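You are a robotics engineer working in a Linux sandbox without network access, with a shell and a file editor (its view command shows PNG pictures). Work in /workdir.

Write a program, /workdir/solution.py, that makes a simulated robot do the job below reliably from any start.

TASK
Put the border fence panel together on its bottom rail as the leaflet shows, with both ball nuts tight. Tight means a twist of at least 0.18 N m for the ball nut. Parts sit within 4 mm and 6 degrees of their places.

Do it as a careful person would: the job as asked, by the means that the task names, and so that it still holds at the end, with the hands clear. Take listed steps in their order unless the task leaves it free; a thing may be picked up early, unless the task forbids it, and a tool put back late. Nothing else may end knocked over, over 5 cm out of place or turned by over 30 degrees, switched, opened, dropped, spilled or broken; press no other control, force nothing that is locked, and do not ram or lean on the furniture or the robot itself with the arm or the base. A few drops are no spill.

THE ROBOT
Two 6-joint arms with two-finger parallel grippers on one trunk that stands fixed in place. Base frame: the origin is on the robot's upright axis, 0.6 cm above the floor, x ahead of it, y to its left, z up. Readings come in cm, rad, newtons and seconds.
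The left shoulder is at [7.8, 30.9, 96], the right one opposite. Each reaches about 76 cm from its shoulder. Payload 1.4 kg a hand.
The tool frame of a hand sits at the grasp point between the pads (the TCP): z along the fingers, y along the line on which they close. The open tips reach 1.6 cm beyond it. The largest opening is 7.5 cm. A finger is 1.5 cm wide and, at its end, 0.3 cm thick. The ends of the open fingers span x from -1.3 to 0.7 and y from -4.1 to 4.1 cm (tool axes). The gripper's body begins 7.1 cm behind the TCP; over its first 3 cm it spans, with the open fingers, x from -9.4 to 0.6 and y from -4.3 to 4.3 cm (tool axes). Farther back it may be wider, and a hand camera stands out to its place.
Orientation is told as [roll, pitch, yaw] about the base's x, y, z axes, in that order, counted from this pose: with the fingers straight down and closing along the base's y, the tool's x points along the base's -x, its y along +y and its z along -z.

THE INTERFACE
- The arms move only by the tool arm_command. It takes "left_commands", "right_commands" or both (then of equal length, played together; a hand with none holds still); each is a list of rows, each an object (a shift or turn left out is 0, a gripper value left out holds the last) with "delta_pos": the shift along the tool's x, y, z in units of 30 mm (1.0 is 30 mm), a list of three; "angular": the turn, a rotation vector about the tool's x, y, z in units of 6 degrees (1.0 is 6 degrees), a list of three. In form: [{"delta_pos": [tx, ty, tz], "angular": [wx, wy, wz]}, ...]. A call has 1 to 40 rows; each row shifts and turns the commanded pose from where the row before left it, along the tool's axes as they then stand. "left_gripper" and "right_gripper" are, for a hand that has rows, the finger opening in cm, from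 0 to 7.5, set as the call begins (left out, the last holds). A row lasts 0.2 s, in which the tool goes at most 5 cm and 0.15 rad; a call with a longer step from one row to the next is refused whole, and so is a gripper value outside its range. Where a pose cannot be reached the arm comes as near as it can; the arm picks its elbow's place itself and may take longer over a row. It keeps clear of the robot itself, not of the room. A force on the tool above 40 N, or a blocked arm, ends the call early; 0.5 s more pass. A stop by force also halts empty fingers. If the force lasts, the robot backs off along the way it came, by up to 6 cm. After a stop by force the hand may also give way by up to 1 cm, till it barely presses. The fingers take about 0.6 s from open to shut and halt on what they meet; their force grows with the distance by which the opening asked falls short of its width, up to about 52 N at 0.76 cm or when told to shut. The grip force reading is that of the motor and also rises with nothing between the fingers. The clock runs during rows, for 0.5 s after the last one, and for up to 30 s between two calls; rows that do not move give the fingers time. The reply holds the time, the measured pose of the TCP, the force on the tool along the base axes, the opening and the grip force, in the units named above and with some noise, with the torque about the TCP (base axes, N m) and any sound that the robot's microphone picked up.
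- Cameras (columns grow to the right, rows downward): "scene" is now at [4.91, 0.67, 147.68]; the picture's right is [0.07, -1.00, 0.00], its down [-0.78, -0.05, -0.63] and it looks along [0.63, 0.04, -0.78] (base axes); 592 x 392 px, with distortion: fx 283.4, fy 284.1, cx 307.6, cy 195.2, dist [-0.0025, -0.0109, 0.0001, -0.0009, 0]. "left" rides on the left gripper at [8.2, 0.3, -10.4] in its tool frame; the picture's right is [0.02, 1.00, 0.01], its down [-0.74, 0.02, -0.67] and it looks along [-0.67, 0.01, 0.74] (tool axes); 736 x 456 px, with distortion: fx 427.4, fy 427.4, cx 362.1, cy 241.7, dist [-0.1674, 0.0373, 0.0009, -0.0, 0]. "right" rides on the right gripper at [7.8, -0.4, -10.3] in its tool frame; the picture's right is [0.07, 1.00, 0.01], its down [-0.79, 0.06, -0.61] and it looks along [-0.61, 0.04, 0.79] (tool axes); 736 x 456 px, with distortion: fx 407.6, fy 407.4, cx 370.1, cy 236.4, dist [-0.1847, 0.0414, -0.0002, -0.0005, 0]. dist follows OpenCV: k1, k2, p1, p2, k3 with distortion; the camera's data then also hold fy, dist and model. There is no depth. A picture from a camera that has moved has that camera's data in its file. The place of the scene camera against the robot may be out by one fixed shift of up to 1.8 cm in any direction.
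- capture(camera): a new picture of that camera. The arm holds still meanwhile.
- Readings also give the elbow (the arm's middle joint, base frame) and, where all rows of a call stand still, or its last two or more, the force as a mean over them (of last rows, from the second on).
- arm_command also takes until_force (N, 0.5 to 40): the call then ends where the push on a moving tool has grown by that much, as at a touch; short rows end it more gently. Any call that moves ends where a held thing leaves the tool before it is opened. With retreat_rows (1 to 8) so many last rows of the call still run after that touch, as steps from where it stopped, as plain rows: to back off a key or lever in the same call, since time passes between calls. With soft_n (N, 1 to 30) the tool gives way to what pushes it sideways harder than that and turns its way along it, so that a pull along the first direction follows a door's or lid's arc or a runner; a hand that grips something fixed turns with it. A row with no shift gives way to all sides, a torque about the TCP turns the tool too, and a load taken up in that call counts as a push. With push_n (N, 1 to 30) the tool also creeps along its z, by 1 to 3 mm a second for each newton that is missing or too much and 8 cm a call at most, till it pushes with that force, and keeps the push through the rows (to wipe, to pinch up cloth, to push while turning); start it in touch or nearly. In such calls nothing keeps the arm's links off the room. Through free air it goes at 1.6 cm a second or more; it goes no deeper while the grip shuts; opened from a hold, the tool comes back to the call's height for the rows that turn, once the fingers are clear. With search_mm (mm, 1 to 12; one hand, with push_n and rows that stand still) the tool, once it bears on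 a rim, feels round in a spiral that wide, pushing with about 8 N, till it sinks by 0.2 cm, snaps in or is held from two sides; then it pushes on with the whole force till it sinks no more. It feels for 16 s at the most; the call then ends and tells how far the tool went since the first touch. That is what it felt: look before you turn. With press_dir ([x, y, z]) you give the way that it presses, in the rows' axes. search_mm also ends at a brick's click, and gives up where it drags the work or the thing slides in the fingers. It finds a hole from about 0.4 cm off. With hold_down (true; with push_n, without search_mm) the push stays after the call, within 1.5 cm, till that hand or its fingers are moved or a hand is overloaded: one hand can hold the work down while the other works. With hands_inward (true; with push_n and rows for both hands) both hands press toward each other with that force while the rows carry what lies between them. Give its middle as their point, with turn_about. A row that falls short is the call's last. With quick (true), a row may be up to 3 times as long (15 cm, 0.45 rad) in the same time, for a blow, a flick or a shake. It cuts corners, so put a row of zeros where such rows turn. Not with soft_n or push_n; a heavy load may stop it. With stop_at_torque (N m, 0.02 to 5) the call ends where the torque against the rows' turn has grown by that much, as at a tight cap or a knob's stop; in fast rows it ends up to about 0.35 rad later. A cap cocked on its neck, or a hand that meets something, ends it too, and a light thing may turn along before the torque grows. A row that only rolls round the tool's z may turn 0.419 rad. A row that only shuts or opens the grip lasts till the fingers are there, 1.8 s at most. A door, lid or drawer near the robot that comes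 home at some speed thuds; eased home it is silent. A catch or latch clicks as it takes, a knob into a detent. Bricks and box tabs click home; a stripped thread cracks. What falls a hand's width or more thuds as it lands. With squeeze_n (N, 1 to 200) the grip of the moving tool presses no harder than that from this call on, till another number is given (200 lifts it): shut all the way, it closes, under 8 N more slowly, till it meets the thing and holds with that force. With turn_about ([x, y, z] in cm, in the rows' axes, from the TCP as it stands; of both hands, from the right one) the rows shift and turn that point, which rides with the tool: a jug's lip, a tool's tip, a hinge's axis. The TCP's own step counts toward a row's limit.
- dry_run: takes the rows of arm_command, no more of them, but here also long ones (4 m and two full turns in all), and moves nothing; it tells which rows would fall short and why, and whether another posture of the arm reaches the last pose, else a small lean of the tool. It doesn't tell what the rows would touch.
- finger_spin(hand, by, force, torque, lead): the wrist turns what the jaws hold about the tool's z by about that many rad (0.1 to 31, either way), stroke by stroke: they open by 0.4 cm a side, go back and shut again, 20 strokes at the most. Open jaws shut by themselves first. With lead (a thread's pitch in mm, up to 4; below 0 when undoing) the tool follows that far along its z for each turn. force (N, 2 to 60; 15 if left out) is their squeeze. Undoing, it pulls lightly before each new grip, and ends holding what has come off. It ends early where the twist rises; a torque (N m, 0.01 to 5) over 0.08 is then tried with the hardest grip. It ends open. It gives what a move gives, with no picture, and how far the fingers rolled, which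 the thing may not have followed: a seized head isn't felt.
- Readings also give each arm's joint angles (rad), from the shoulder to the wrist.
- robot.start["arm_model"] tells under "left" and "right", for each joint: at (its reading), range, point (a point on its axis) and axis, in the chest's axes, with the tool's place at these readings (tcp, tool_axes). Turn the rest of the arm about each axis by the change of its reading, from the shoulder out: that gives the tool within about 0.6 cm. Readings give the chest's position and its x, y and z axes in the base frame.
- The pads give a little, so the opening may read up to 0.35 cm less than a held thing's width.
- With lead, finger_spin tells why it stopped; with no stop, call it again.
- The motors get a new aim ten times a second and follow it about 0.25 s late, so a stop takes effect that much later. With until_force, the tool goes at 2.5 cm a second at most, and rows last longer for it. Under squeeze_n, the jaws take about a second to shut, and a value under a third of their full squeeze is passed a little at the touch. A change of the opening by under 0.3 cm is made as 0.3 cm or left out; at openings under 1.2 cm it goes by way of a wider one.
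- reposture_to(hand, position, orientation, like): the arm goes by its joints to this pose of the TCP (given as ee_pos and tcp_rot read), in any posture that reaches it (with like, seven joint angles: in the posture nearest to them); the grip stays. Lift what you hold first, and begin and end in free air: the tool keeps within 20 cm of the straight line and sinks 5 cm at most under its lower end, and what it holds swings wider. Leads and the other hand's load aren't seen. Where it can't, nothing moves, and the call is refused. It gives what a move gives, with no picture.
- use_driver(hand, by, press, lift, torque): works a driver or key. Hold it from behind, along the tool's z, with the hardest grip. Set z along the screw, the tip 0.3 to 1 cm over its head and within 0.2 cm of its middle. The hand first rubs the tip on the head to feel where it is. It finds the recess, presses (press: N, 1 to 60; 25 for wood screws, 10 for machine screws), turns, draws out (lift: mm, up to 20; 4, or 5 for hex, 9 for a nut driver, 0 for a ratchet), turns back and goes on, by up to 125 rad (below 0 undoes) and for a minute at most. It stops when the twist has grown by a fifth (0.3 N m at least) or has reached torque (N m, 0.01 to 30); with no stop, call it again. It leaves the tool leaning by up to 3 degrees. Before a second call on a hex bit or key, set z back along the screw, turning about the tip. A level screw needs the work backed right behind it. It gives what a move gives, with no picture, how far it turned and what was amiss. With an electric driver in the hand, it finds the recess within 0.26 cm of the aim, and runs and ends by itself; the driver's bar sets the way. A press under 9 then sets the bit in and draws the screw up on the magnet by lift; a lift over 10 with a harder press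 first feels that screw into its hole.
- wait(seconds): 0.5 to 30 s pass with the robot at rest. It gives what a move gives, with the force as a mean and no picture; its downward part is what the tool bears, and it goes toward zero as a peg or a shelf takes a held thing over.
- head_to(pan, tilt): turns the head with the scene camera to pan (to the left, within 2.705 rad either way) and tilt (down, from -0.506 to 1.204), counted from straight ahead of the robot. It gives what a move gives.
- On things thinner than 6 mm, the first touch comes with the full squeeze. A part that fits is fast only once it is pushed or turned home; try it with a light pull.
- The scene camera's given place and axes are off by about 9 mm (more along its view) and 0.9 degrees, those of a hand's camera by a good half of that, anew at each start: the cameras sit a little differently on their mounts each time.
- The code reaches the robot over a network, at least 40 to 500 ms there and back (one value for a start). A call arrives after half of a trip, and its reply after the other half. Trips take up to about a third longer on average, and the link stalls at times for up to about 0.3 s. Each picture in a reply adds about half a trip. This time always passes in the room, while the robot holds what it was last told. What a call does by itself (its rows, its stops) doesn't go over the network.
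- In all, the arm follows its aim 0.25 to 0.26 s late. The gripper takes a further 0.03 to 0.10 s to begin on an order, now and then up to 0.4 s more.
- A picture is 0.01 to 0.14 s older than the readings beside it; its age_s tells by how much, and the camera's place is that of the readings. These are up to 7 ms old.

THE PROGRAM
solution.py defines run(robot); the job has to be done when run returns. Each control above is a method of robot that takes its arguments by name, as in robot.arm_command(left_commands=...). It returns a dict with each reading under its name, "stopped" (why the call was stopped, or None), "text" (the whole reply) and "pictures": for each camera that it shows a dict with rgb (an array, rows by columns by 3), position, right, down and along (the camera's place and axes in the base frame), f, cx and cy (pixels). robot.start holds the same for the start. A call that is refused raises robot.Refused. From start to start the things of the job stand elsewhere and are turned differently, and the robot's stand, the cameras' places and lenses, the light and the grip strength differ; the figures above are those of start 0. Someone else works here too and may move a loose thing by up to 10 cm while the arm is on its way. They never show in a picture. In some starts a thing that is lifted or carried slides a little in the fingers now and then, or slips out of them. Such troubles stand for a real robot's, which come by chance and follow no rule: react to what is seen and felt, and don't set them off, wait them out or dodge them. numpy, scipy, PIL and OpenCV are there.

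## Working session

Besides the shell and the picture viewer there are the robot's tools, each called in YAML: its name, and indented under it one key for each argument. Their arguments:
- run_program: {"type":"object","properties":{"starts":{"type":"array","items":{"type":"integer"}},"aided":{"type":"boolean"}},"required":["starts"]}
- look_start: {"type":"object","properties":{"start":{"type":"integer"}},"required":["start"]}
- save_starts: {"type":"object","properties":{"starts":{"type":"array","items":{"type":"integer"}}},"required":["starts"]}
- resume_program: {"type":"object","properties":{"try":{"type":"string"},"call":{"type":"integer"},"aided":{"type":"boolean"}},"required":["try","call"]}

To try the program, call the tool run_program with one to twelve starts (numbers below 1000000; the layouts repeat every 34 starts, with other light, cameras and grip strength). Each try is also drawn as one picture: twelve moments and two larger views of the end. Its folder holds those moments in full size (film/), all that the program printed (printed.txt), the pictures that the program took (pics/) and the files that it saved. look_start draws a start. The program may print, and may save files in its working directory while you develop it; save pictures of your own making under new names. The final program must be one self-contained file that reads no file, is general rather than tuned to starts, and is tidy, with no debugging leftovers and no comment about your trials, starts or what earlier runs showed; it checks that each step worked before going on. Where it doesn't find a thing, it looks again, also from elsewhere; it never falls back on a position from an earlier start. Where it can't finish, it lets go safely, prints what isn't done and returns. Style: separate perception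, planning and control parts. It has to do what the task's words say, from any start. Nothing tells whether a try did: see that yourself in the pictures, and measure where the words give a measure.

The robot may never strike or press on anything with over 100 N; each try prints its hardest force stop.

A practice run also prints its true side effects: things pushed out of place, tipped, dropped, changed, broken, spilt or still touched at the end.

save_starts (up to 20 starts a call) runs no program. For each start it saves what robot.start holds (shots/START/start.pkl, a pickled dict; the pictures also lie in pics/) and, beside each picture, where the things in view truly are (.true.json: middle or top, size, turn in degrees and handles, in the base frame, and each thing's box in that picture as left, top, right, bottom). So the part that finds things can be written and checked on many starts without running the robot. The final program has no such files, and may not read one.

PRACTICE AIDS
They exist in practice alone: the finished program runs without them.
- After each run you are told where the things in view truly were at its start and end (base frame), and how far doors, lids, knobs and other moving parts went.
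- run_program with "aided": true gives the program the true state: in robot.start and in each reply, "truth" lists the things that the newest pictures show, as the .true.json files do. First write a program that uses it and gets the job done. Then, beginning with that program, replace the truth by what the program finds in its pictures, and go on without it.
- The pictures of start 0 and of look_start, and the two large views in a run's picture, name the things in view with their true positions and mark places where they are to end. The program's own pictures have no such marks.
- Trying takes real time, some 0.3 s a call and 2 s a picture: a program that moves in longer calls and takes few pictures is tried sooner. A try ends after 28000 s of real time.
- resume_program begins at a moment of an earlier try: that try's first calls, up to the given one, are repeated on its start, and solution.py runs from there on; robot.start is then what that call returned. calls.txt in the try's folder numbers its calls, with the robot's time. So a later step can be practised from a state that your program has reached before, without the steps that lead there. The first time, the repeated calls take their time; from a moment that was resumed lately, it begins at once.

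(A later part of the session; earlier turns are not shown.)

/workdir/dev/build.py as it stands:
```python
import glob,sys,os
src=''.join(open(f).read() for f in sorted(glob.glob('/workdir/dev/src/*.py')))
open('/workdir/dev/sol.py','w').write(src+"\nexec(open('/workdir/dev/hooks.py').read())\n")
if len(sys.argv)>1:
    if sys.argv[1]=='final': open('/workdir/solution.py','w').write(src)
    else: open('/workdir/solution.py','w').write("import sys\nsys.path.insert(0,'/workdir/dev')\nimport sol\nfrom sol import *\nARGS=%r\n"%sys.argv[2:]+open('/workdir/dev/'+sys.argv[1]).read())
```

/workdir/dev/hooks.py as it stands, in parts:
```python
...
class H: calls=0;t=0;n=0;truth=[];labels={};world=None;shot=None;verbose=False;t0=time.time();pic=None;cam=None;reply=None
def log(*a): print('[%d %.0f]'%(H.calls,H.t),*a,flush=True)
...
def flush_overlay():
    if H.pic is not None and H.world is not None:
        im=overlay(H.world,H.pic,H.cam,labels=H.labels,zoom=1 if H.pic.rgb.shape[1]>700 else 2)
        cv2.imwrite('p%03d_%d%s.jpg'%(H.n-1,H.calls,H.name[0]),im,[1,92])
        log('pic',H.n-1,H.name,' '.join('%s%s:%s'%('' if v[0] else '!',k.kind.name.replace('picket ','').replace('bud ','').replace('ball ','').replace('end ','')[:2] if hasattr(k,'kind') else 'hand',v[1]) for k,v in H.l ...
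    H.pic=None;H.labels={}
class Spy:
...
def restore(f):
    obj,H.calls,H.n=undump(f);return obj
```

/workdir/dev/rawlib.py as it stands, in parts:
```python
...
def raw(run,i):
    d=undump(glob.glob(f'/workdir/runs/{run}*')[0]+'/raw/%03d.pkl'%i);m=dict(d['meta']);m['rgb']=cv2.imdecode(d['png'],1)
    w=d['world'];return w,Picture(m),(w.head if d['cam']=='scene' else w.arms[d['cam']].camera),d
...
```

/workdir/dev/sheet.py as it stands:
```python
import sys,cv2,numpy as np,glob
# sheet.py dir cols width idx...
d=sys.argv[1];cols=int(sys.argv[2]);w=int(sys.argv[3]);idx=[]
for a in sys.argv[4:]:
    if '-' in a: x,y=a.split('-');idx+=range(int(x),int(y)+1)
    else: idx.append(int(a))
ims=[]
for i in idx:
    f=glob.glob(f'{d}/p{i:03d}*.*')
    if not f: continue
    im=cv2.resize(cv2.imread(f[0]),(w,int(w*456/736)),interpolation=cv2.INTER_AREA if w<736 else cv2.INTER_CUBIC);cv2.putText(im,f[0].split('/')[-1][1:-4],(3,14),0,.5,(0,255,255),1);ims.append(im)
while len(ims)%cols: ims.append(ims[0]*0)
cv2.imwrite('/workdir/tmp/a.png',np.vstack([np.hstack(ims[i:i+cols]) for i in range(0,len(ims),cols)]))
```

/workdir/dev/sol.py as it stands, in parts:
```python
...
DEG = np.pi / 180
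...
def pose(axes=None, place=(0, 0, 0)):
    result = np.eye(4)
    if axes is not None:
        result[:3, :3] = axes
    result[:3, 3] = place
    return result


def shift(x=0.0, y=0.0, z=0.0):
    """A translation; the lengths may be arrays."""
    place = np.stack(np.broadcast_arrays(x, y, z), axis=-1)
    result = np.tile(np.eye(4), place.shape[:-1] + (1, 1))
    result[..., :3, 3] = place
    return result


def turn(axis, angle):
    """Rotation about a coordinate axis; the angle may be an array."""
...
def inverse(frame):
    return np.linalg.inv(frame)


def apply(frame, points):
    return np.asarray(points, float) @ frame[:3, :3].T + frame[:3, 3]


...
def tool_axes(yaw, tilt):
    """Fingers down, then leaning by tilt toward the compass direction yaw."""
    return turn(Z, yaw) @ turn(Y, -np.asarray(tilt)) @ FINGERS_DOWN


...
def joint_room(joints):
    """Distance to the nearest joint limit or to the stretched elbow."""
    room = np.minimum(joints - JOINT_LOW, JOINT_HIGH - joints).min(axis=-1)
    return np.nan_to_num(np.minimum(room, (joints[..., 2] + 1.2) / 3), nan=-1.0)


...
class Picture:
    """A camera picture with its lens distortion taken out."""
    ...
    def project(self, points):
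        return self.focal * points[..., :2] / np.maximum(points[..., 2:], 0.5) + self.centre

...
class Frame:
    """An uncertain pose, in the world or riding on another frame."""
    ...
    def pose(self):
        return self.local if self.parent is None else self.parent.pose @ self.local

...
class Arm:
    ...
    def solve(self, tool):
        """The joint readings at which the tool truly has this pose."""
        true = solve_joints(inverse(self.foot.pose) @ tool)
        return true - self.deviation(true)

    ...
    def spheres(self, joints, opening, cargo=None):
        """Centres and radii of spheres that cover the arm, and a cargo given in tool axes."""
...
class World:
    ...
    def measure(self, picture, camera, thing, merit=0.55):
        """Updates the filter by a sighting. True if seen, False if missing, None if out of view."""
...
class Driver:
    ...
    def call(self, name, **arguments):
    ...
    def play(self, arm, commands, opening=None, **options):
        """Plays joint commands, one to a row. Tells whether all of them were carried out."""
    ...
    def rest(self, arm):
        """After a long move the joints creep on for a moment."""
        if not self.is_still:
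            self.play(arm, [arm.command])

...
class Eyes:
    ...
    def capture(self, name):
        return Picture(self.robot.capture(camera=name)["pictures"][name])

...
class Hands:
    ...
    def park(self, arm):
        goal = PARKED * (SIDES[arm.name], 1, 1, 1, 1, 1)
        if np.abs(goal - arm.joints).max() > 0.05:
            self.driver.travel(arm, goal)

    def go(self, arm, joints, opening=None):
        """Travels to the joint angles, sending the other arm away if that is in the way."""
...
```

resume_program:
  try: "009_start0"
  call: 86
  aided: true

```text
start 0: the program ran to its end; ended at 214 s after 72 calls; force stops 0; side effects: none; picture: runs/011_start0/film.png
truly, at the start (base frame, cm): bottom rail middle [50.9, -12.8, 75.2], turned -84.0 degrees; picket shoe middle [30.6, 14.3, 74.2], turned 107.0 degrees; plain picket middle [50.2, 31.3, 83.9], turned 109.0 degrees; bud finial middle [70.7, -47.1, 77.2], turned 152.0 degrees; picket shoe middle [34.0, 2.3, 74.2], turned 1.0 degrees; twisted picket middle [54.0, 27.0, 84.9], turned 108.0 degrees; bud finial middle [45.7, -62.2, 76.4], turned -165.0 degrees; picket shoe middle [37.2, -5.4, 74.2], turned 144.0 degrees; twisted picket middle [55.7, 21.5, 84.9], turned -78.0 degrees; bud finial middle [57.5, -42.0, 77.2], turned -157.0 degrees; picket shoe middle [46.5, 30.4, 75.1], turned -1.0 degrees; plain picket middle [57.5, 16.1, 83.9], turned 107.0 degrees; bud finial middle [40.1, -19.7, 76.4], turned 176.0 degrees; end post middle [44.7, 25.1, 83.2], turned -161.0 degrees; end post middle [47.1, 17.6, 83.2], turned -72.0 degrees; punched top rail middle [59.0, -36.2, 75.5], turned -143.0 degrees
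truly, at the end (base frame, cm): bottom rail middle [50.9, -12.8, 75.2], turned -84.0 degrees; plain picket middle [50.2, 31.3, 83.9], turned 109.0 degrees; bud finial middle [70.7, -47.1, 77.2], turned 152.0 degrees; picket shoe middle [51.2, -15.6, 77.8], turned -84.0 degrees; twisted picket middle [54.0, 27.0, 84.9], turned 108.0 degrees; bud finial middle [45.7, -62.2, 76.4], turned -165.0 degrees; picket shoe middle [51.9, -21.0, 77.8], turned 97.0 degrees; twisted picket middle [55.7, 21.5, 84.9], turned -78.0 degrees; picket shoe middle [46.5, 30.4, 75.1], turned -1.0 degrees; plain picket middle [57.5, 16.1, 83.9], turned 107.0 degrees; bud finial middle [40.1, -19.7, 76.4], turned 176.0 degrees; end post middle [44.7, 25.1, 83.2], turned -161.0 degrees; end post middle [47.1, 17.6, 83.2], turned -72.0 degrees; punched top rail middle [59.0, -36.2, 75.5], turned -143.0 degrees; ball nut middle [66.6, -20.9, 74.8], turned 65.0 degrees; border fence starter board middle [45.9, 21.3, 75.3], turned -72.0 degrees
2 -0.14] -> [ 0.   -0.02 -0.3 ] F [ 5.8  1.7 -1.4]
[97 135] 21 0 -0.3 tip [-0.2  -0.04  1.38] [-0.5 -0.7  1.6] 0.0
[98 136] 21 0 -0.6 tip [ 0.03 -0.05  1.39] [-0.9 -0.3  2.3] 0.0
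[99 137] 21 0 -0.8 tip [ 0.02 -0.19  1.37] [-3.  -1.   3.1] 0.0
[100 137] pic 20 left bo:0.95/1 sh:0.99/4 sh:0.85/2 sh:0.75/1 fi:0.90/1
[102 144] gap 0.59 0.2 [ 0.06 -0.23  1.47]
[103 144] true [-2.74  0.08  4.46] yaw 0 tilt 0 | believed [-2.84  0.07  4.45] yaw -3.2 lean 0.5
[103 144] pic 21 left bo:0.94/0 sh:1.00/1 sh:0.86/1 !sh:0.65/0 fi:0.90/1
[105 146] lifted true [-2.74  0.08  4.86] yaw 0 tilt 0 | believed [-2.85 -0.02  4.87] yaw -2.6 lean 5.9 0.59
[105 146] pic 22 left bo:0.94/0 sh:0.80/3 sh:0.87/0 !sh:0.70/0 fi:0.91/1
[111 151] true [-2.75 -0.02  4.46] yaw 0 tilt 0 | believed [-2.82  0.03  4.45] yaw -3.2 lean 2.0
[111 151] pic 23 left bo:0.94/0 sh:0.89/3 sh:0.87/0 sh:0.71/0 fi:0.88/0
[115 161] pic 24 right bo:0.99/6 sh:1.00/7 !hand:0.35/12 sh:0.93/7 po:0.87/1
[119 166]    settle 3 0.84 [-0.07 -0.09 -0.25] -> [-0.01  0.01  0.18] F [ 3.2  1.9 -1.2]
[120 167] 21 40 -0.3 tip [ 0.12 -0.06  1.55] [0.5 0.7 1.9] 0.0
[121 168] 21 40 -0.6 tip [ 0.02 -0.08  1.37] [-2.1  0.4  2.6] 0.0
[122 169] 21 40 -0.8 tip [ 0.08 -0.05  1.38] [-6.1 -2.8  2.8] 0.0
[123 169] pic 25 left 
[124 171] gap 1.58 0.2 [ 0.3  -0.62  2.1 ]
[125 171] true [-2.65 -0.03  4.46] yaw -5 tilt 0 | believed [-2.78  0.05  4.46] yaw -0.4 lean 0.2
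[125 171] pic 26 left 
[128 173] lifted true [-2.65 -0.03  4.46] yaw -5 tilt 0 | believed [-2.78  0.05  4.46] yaw -0.4 lean 0.2 1.58
[128 173] pic 27 left 
[134 178] true [-2.65 -0.03  4.46] yaw -5 tilt 0 | believed [-2.78  0.05  4.46] yaw -0.4 lean 0.2
[134 178] pic 28 left 
[137 182] pic 29 right bo:0.98/2 sh:0.81/1 !hand:0.35/13 sh:0.94/5 sh:0.74/2 pl:0.94/1 pu:0.92/3
[139 185]    settle 1 1.00 [-0.14  0.03 -0.29] -> [-0.06 -0.03 -0.08] F [-0.2  0.6  1.3]
[140 186] 45 0 -0.3 tip [-0.2  -0.32  1.69] [2.  2.5 1.1] 0.0
[141 188] 45 0 -0.6 tip [ 0.02 -0.38  1.58] [ 0.1 -0.3  3.2] 0.0
[142 189] 45 0 -0.8 tip [-0.06 -0.56  1.44] [-2.  -0.4  3.3] 0.0
[143 189] pic 30 left 
[145 195] gap 0.49 0.0 [ 0.02 -0.61  1.49]
[146 195] true [-2.64  0.07  4.46] yaw -5 tilt 0 | believed [-2.7  -0.02  4.48] yaw -5.0 lean 0.2
[146 195] pic 31 left 
[148 197] lifted true [-2.48 -0.35  4.66] yaw -5 tilt 1 | believed [-2.7  -0.02  4.48] yaw -5.0 lean 0.2 0.49
[148 197] pic 32 left 
[154 202] true [-2.64  0.07  4.46] yaw -5 tilt 0 | believed [-2.7  -0.02  4.48] yaw -5.0 lean 0.2
[154 202] pic 33 left
```

```bash
cd /workdir && tail -5 runs/011_start0/calls.txt; ls runs/011_start0; cd dev; python3 - <<'E'
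from rawlib import *
S={}
for i in range(19,34):
    for t in raw('011',i)[3]['truth']: S[t['name']]=t
for k,t in S.items():
    if k not in KINDS or 'nut' in k: print(t)
E
cd ..; python3 dev/sheet.py runs/011_start0 2 700 20 22 24 25
```

```text
154 202.5 s capture
155 205.4 s arm_command
156 209.1 s arm_command
157 210.1 s arm_command
158 213.7 s arm_command
calls.txt
film
film.png
p019_89r.jpg
p020_100l.jpg
p021_103l.jpg
p022_105l.jpg
p023_111l.jpg
p024_115r.jpg
p025_123l.jpg
p026_125l.jpg
p027_128l.jpg
p028_134l.jpg
p029_137r.jpg
p030_143l.jpg
p031_146l.jpg
p032_148l.jpg
p033_154l.jpg
pics
printed.txt
raw
solution.py
{'name': 'ball nut', 'centre': [36.3, -32.3, 74.8], 'size': [3.1, 3.1, 4.2], 'yaw': 82.0, 'tilt': 79, 'foot_top_z': [72.6, 77.1]}
```

View /workdir/tmp/a.png

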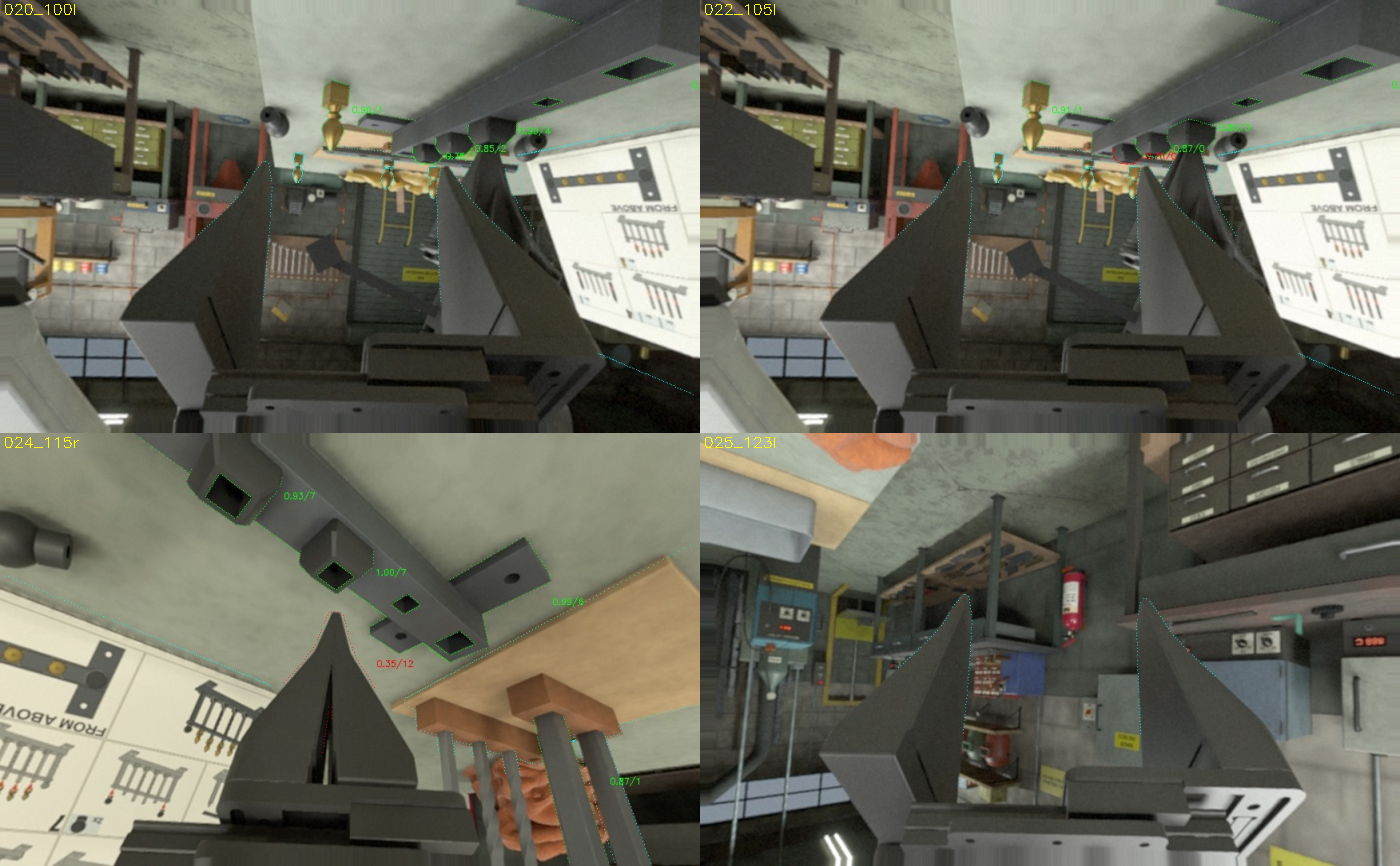

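```bash
cd /workdir/dev && cat > e3.py <<'E'
def run(robot):
    robot=Spy(robot);h=restore('/workdir/runs/009_start0/ck_86.pkl');w,d,e=h.world,h.driver,h.eyes;H.world=w
    arm=w.arms['right'];L=w.arms['left']
    d.call('head_to',pan=0,tilt=1.0);h.park(L);h.park(arm);d.rest(arm)
    sh=robot.capture(camera='scene')['pictures']['scene'];pic=Picture(sh)
    w.head=Frame(w,pose(Rotation.from_matrix(np.array([sh['right'],sh['down'],sh['along']]).T).as_matrix(),sh['position']),[1.1,1.1,1.3,.01,.01,.01])
    for p in [w.rail]+w.parts: w.measure(pic,w.head,p)
    k=0
    for T,op in [(shift(26,6,119)@tool_axes(80*DEG,85*DEG)@turn(Z,r*DEG),op) for r,op in((-30,0),(-30,4.4),(55,0),(30,0),(-60,0),(-110,0))]+[(shift(30,0,100)@tool_axes(80*DEG,t*DEG),0) for t in(0,40)]+[(shift(30,0,100)@tool_axes(0,0),0)]:
        q=arm.solve(T)
        if joint_room(q)<.03: log('skip',q);continue
        h.go(arm,q,op);d.rest(arm);d.play(arm,[arm.command]);pic=e.capture('scene');w.measure(pic,w.head,arm)
    flush_overlay()
E
python3 build.py e3.py
cat > d2.py <<'E'
from rawlib import *
import sys
ims=[]
for i in map(int,sys.argv[2:]):
    w,pic,cam,d=raw(sys.argv[1],i);a=w.arms['right'];w.measure(pic,cam,a,.4)
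    c,r=a.spheres(a.joints,a.opening);c=apply(inverse(cam.pose),c);px=pic.project(c);m=apply(inverse(cam.pose)@a.pose,(-1,0,-10));s=500/(32*pic.focal/m[2]);o=pic.project(m)-250/s
    im=cv2.warpAffine((255*(pic.rgb/255)**.5).astype(np.uint8),np.float32([[s,0,-s*o[0]],[0,s,-s*o[1]]]),(500,500),flags=2)[:,:,::-1].copy()
    M=np.zeros((500,500),np.uint8)
    for p,rr,z in zip((px-o)*s,r,c[:,2]): cv2.circle(M,tuple(np.round(p).astype(int).tolist()),int(round(rr*s*pic.focal/max(z,3))),1,-1)
    im[cv2.dilate(M,np.ones((2,2)))!=cv2.erode(M,np.ones((2,2)))]=(0,0,255);ims.append(im)
while len(ims)%3: ims.append(ims[0]*0)
cv2.imwrite('../tmp/a.png',np.vstack([np.hstack(ims[i:i+3]) for i in range(0,len(ims),3)]))
E
```

```text
(no output)
```

resume_program:
  try: "009_start0"
  call: 86
  aided: true

```text
start 0: the program ran to its end; ended at 159 s after 31 calls; force stops 0; side effects: none; picture: runs/012_start0/film.png
truly, at the start (base frame, cm): bottom rail middle [50.9, -12.8, 75.2], turned -84.0 degrees; picket shoe middle [30.6, 14.3, 74.2], turned 107.0 degrees; plain picket middle [50.2, 31.3, 83.9], turned 109.0 degrees; bud finial middle [70.7, -47.1, 77.2], turned 152.0 degrees; picket shoe middle [34.0, 2.3, 74.2], turned 1.0 degrees; twisted picket middle [54.0, 27.0, 84.9], turned 108.0 degrees; bud finial middle [45.7, -62.2, 76.4], turned -165.0 degrees; picket shoe middle [37.2, -5.4, 74.2], turned 144.0 degrees; twisted picket middle [55.7, 21.5, 84.9], turned -78.0 degrees; bud finial middle [57.5, -42.0, 77.2], turned -157.0 degrees; picket shoe middle [46.5, 30.4, 75.1], turned -1.0 degrees; plain picket middle [57.5, 16.1, 83.9], turned 107.0 degrees; bud finial middle [40.1, -19.7, 76.4], turned 176.0 degrees; end post middle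 [44.7, 25.1, 83.2], turned -161.0 degrees; end post middle [47.1, 17.6, 83.2], turned -72.0 degrees; punched top rail middle [59.0, -36.2, 75.5], turned -143.0 degrees
truly, at the end (base frame, cm): bottom rail middle [50.9, -12.8, 75.2], turned -84.0 degrees; plain picket middle [50.2, 31.3, 83.9], turned 109.0 degrees; twisted picket middle [54.0, 27.0, 84.9], turned 108.0 degrees; picket shoe middle [51.9, -21.0, 77.8], turned 97.0 degrees; twisted picket middle [55.7, 21.5, 84.9], turned -78.0 degrees; picket shoe middle [46.5, 30.4, 75.1], turned -1.0 degrees; plain picket middle [57.5, 16.1, 83.9], turned 107.0 degrees; bud finial middle [40.1, -19.7, 76.4], turned 176.0 degrees; end post middle [44.7, 25.1, 83.2], turned -161.0 degrees; end post middle [47.1, 17.6, 83.2], turned -72.0 degrees; ball nut middle [36.3, -32.3, 74.8], turned 82.0 degrees; border fence starter board middle [45.9, 21.3, 75.3], turned -72.0 degrees
[90 126] pic 19 scene bo:0.98/4 sh:0.94/0 pl:0.87/0 fi:0.92/0 sh:0.89/1 tw:0.98/0 fi:0.92/0 sh:0.88/0 tw:0.96/1 fi:0.96/0 sh:0.78/1 pl:0.93/9 fi:0.84/0 po:0.92/2 po:0.92/0 pu:0.87/1 ba:0.74/27 !le:0.68/41
[94 134] pic 20 scene hand:0.88/0
[97 135] pic 21 scene hand:0.83/14
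[101 140] pic 22 scene hand:0.74/1
[105 144] pic 23 scene hand:0.82/9
[109 149] pic 24 scene hand:0.83/2
[113 153] skip [ 0.96  0.62 -0.66  1.56  0.01 -0.42]
[113 153] pic 25 scene hand:0.64/7
[117 159] skip [ 0.82  0.56 -0.56  1.52  0.01  0.84]
[117 159] pic 26 scene
```

```bash
cd /workdir/dev && python3 d2.py 012 20 21 22 23 24 25 26; python3 - <<'E'
from rawlib import *
S={}
for i in range(19,27):
    for t in raw('012',i)[3]['truth']: S[t['name']]=t
for k,t in S.items():
    if k not in KINDS or 'nut' in k: print(t)
E
```

```text
{'name': 'ball nut', 'centre': [36.3, -32.3, 74.8], 'size': [3.1, 3.1, 4.2], 'yaw': 82.0, 'tilt': 79, 'foot_top_z': [72.6, 77.1]}
{'name': 'border fence starter board', 'centre': [45.9, 21.3, 75.3], 'size': [25.7, 27.7, 3.9], 'yaw': -72.0, 'tilt': 0, 'foot_top_z': [73.4, 77.2]}
```

View /workdir/tmp/a.png

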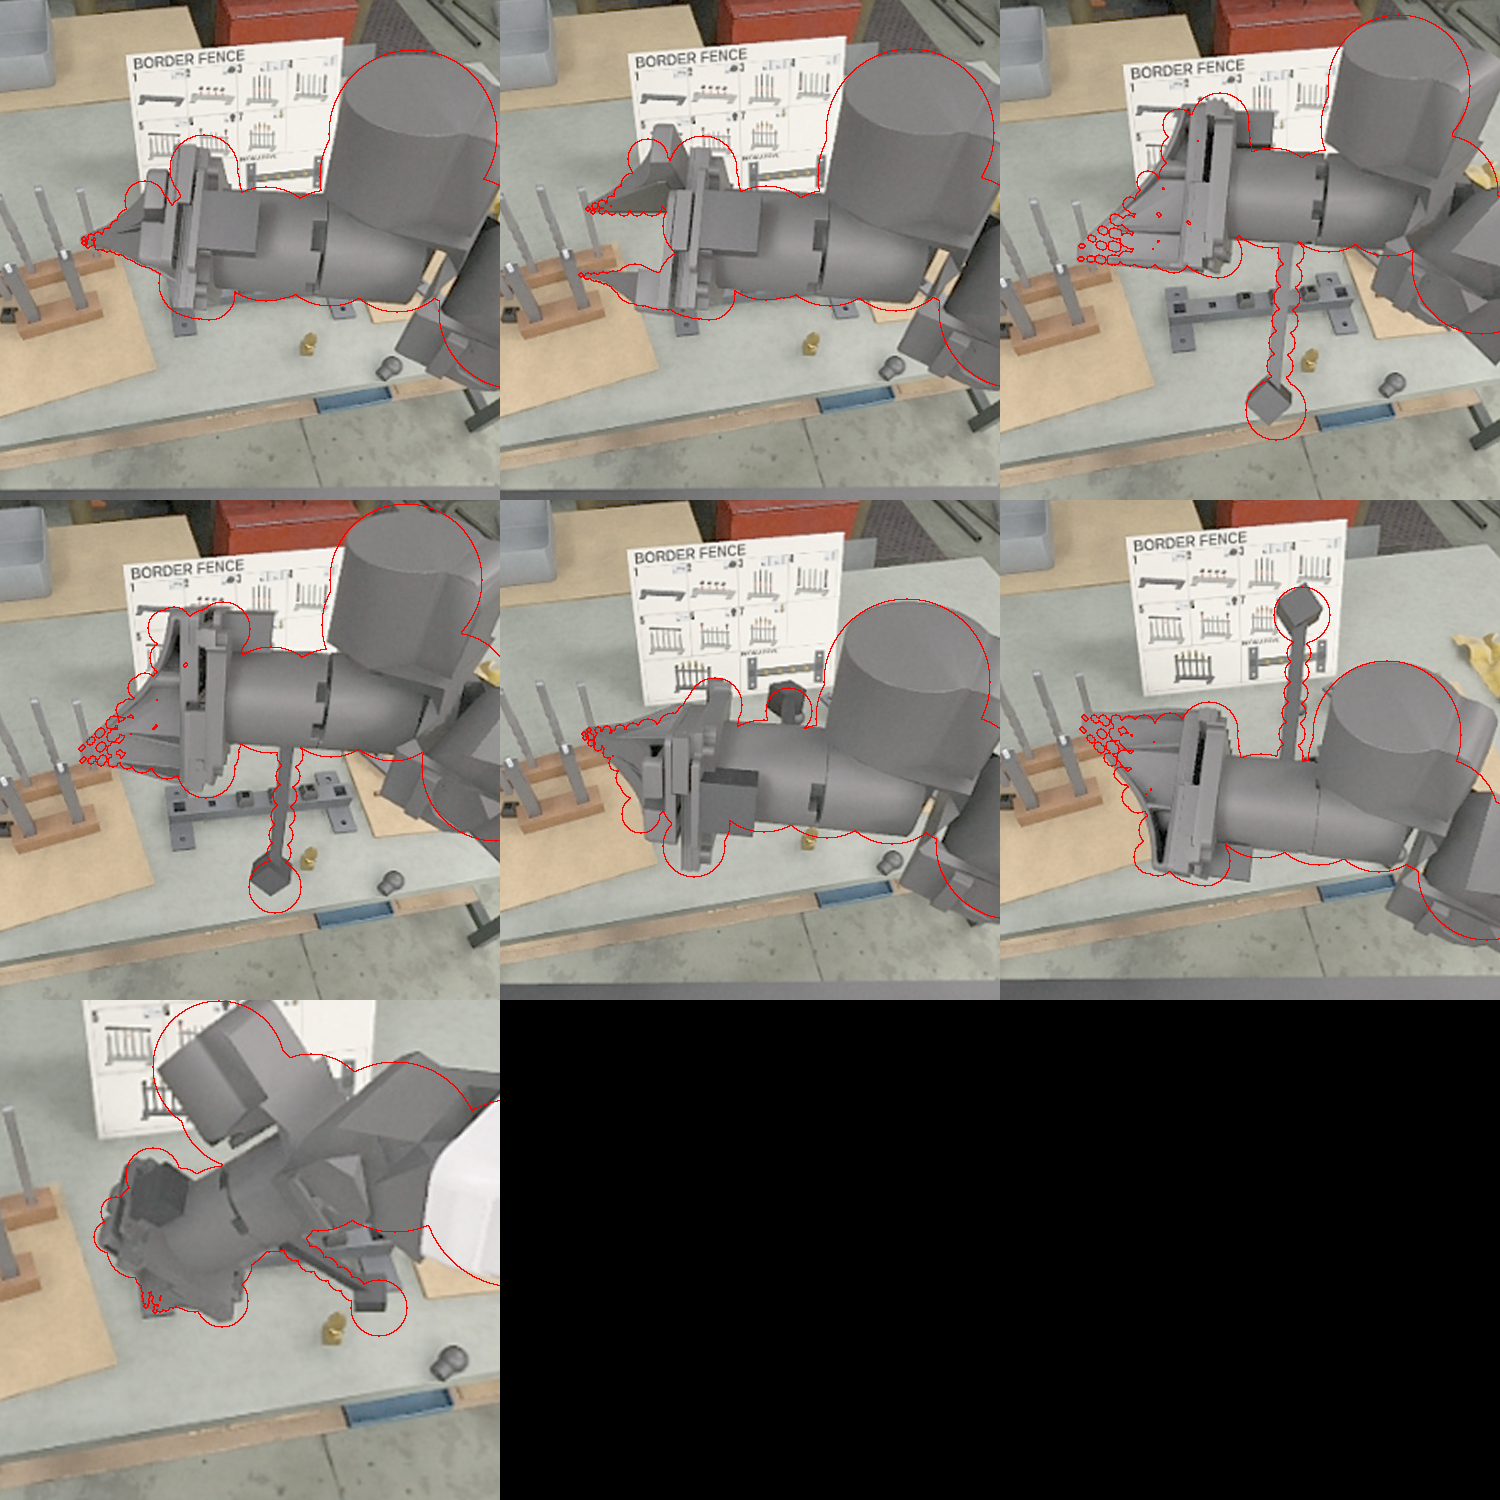

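View /workdir/runs/012_start0/p019_90s.jpg

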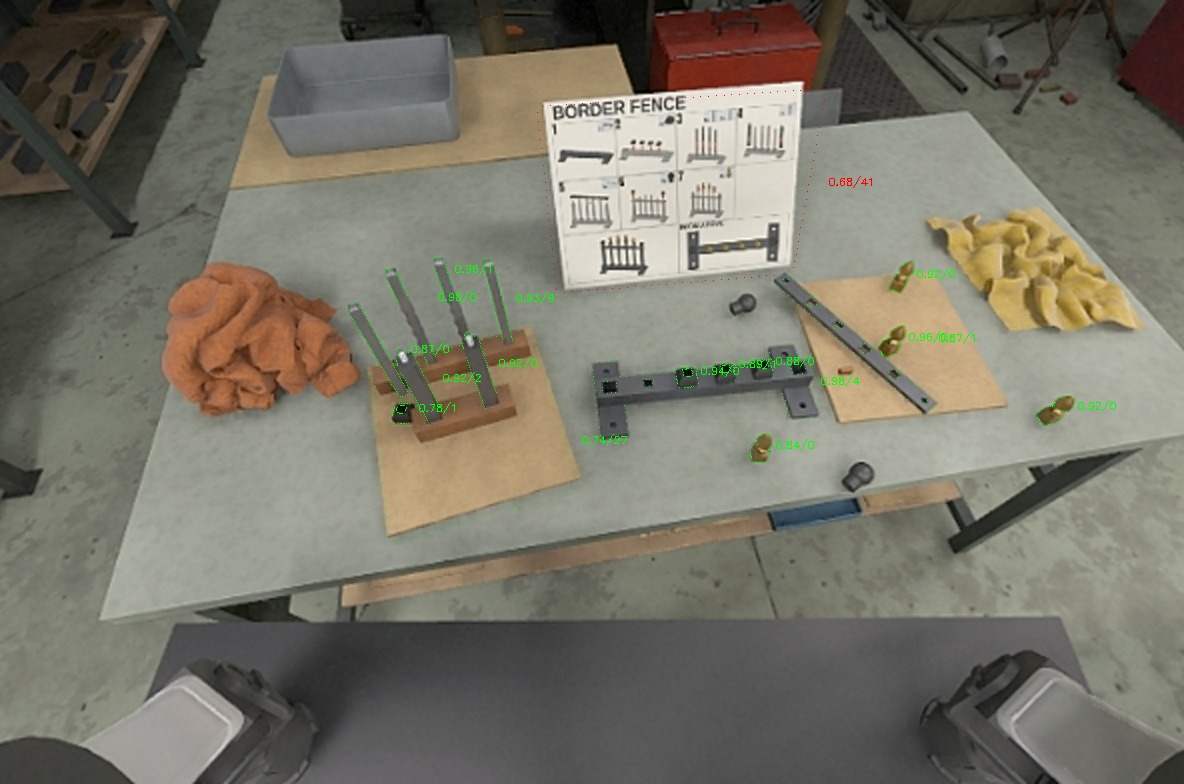

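```bash
cd /workdir; ls dev dev/src runs; wc -l dev/src/*.py
```

```text
dev:
__pycache__
a1.py
a2.py
a3.py
a4.py
a5.py
a6.py
a7.py
base.py
build.py
crop.py
d1.py
d2.py
draw.py
e1.py
e2.py
e3.py
f1.py
f2.py
hooks.py
lay.py
rawlib.py
sheet.py
sol.py
src
t1.py
t2.py
t3.py
t4.py
t5.py
t6.py
t7.py
vis0.py
x

dev/src:
10_model.py
20_outline.py
30_belief.py
50_plan.py
55_views.py
60_driver.py
65_eyes.py
70_skills.py

runs:
002_start1
004_start0
005_start0
006_start0
008_start16
009_start0
010_start0
011_start0
012_start0
  400 dev/src/10_model.py
  259 dev/src/20_outline.py
  306 dev/src/30_belief.py
  252 dev/src/50_plan.py
   84 dev/src/55_views.py
  176 dev/src/60_driver.py
   19 dev/src/65_eyes.py
   91 dev/src/70_skills.py
 1587 total
```

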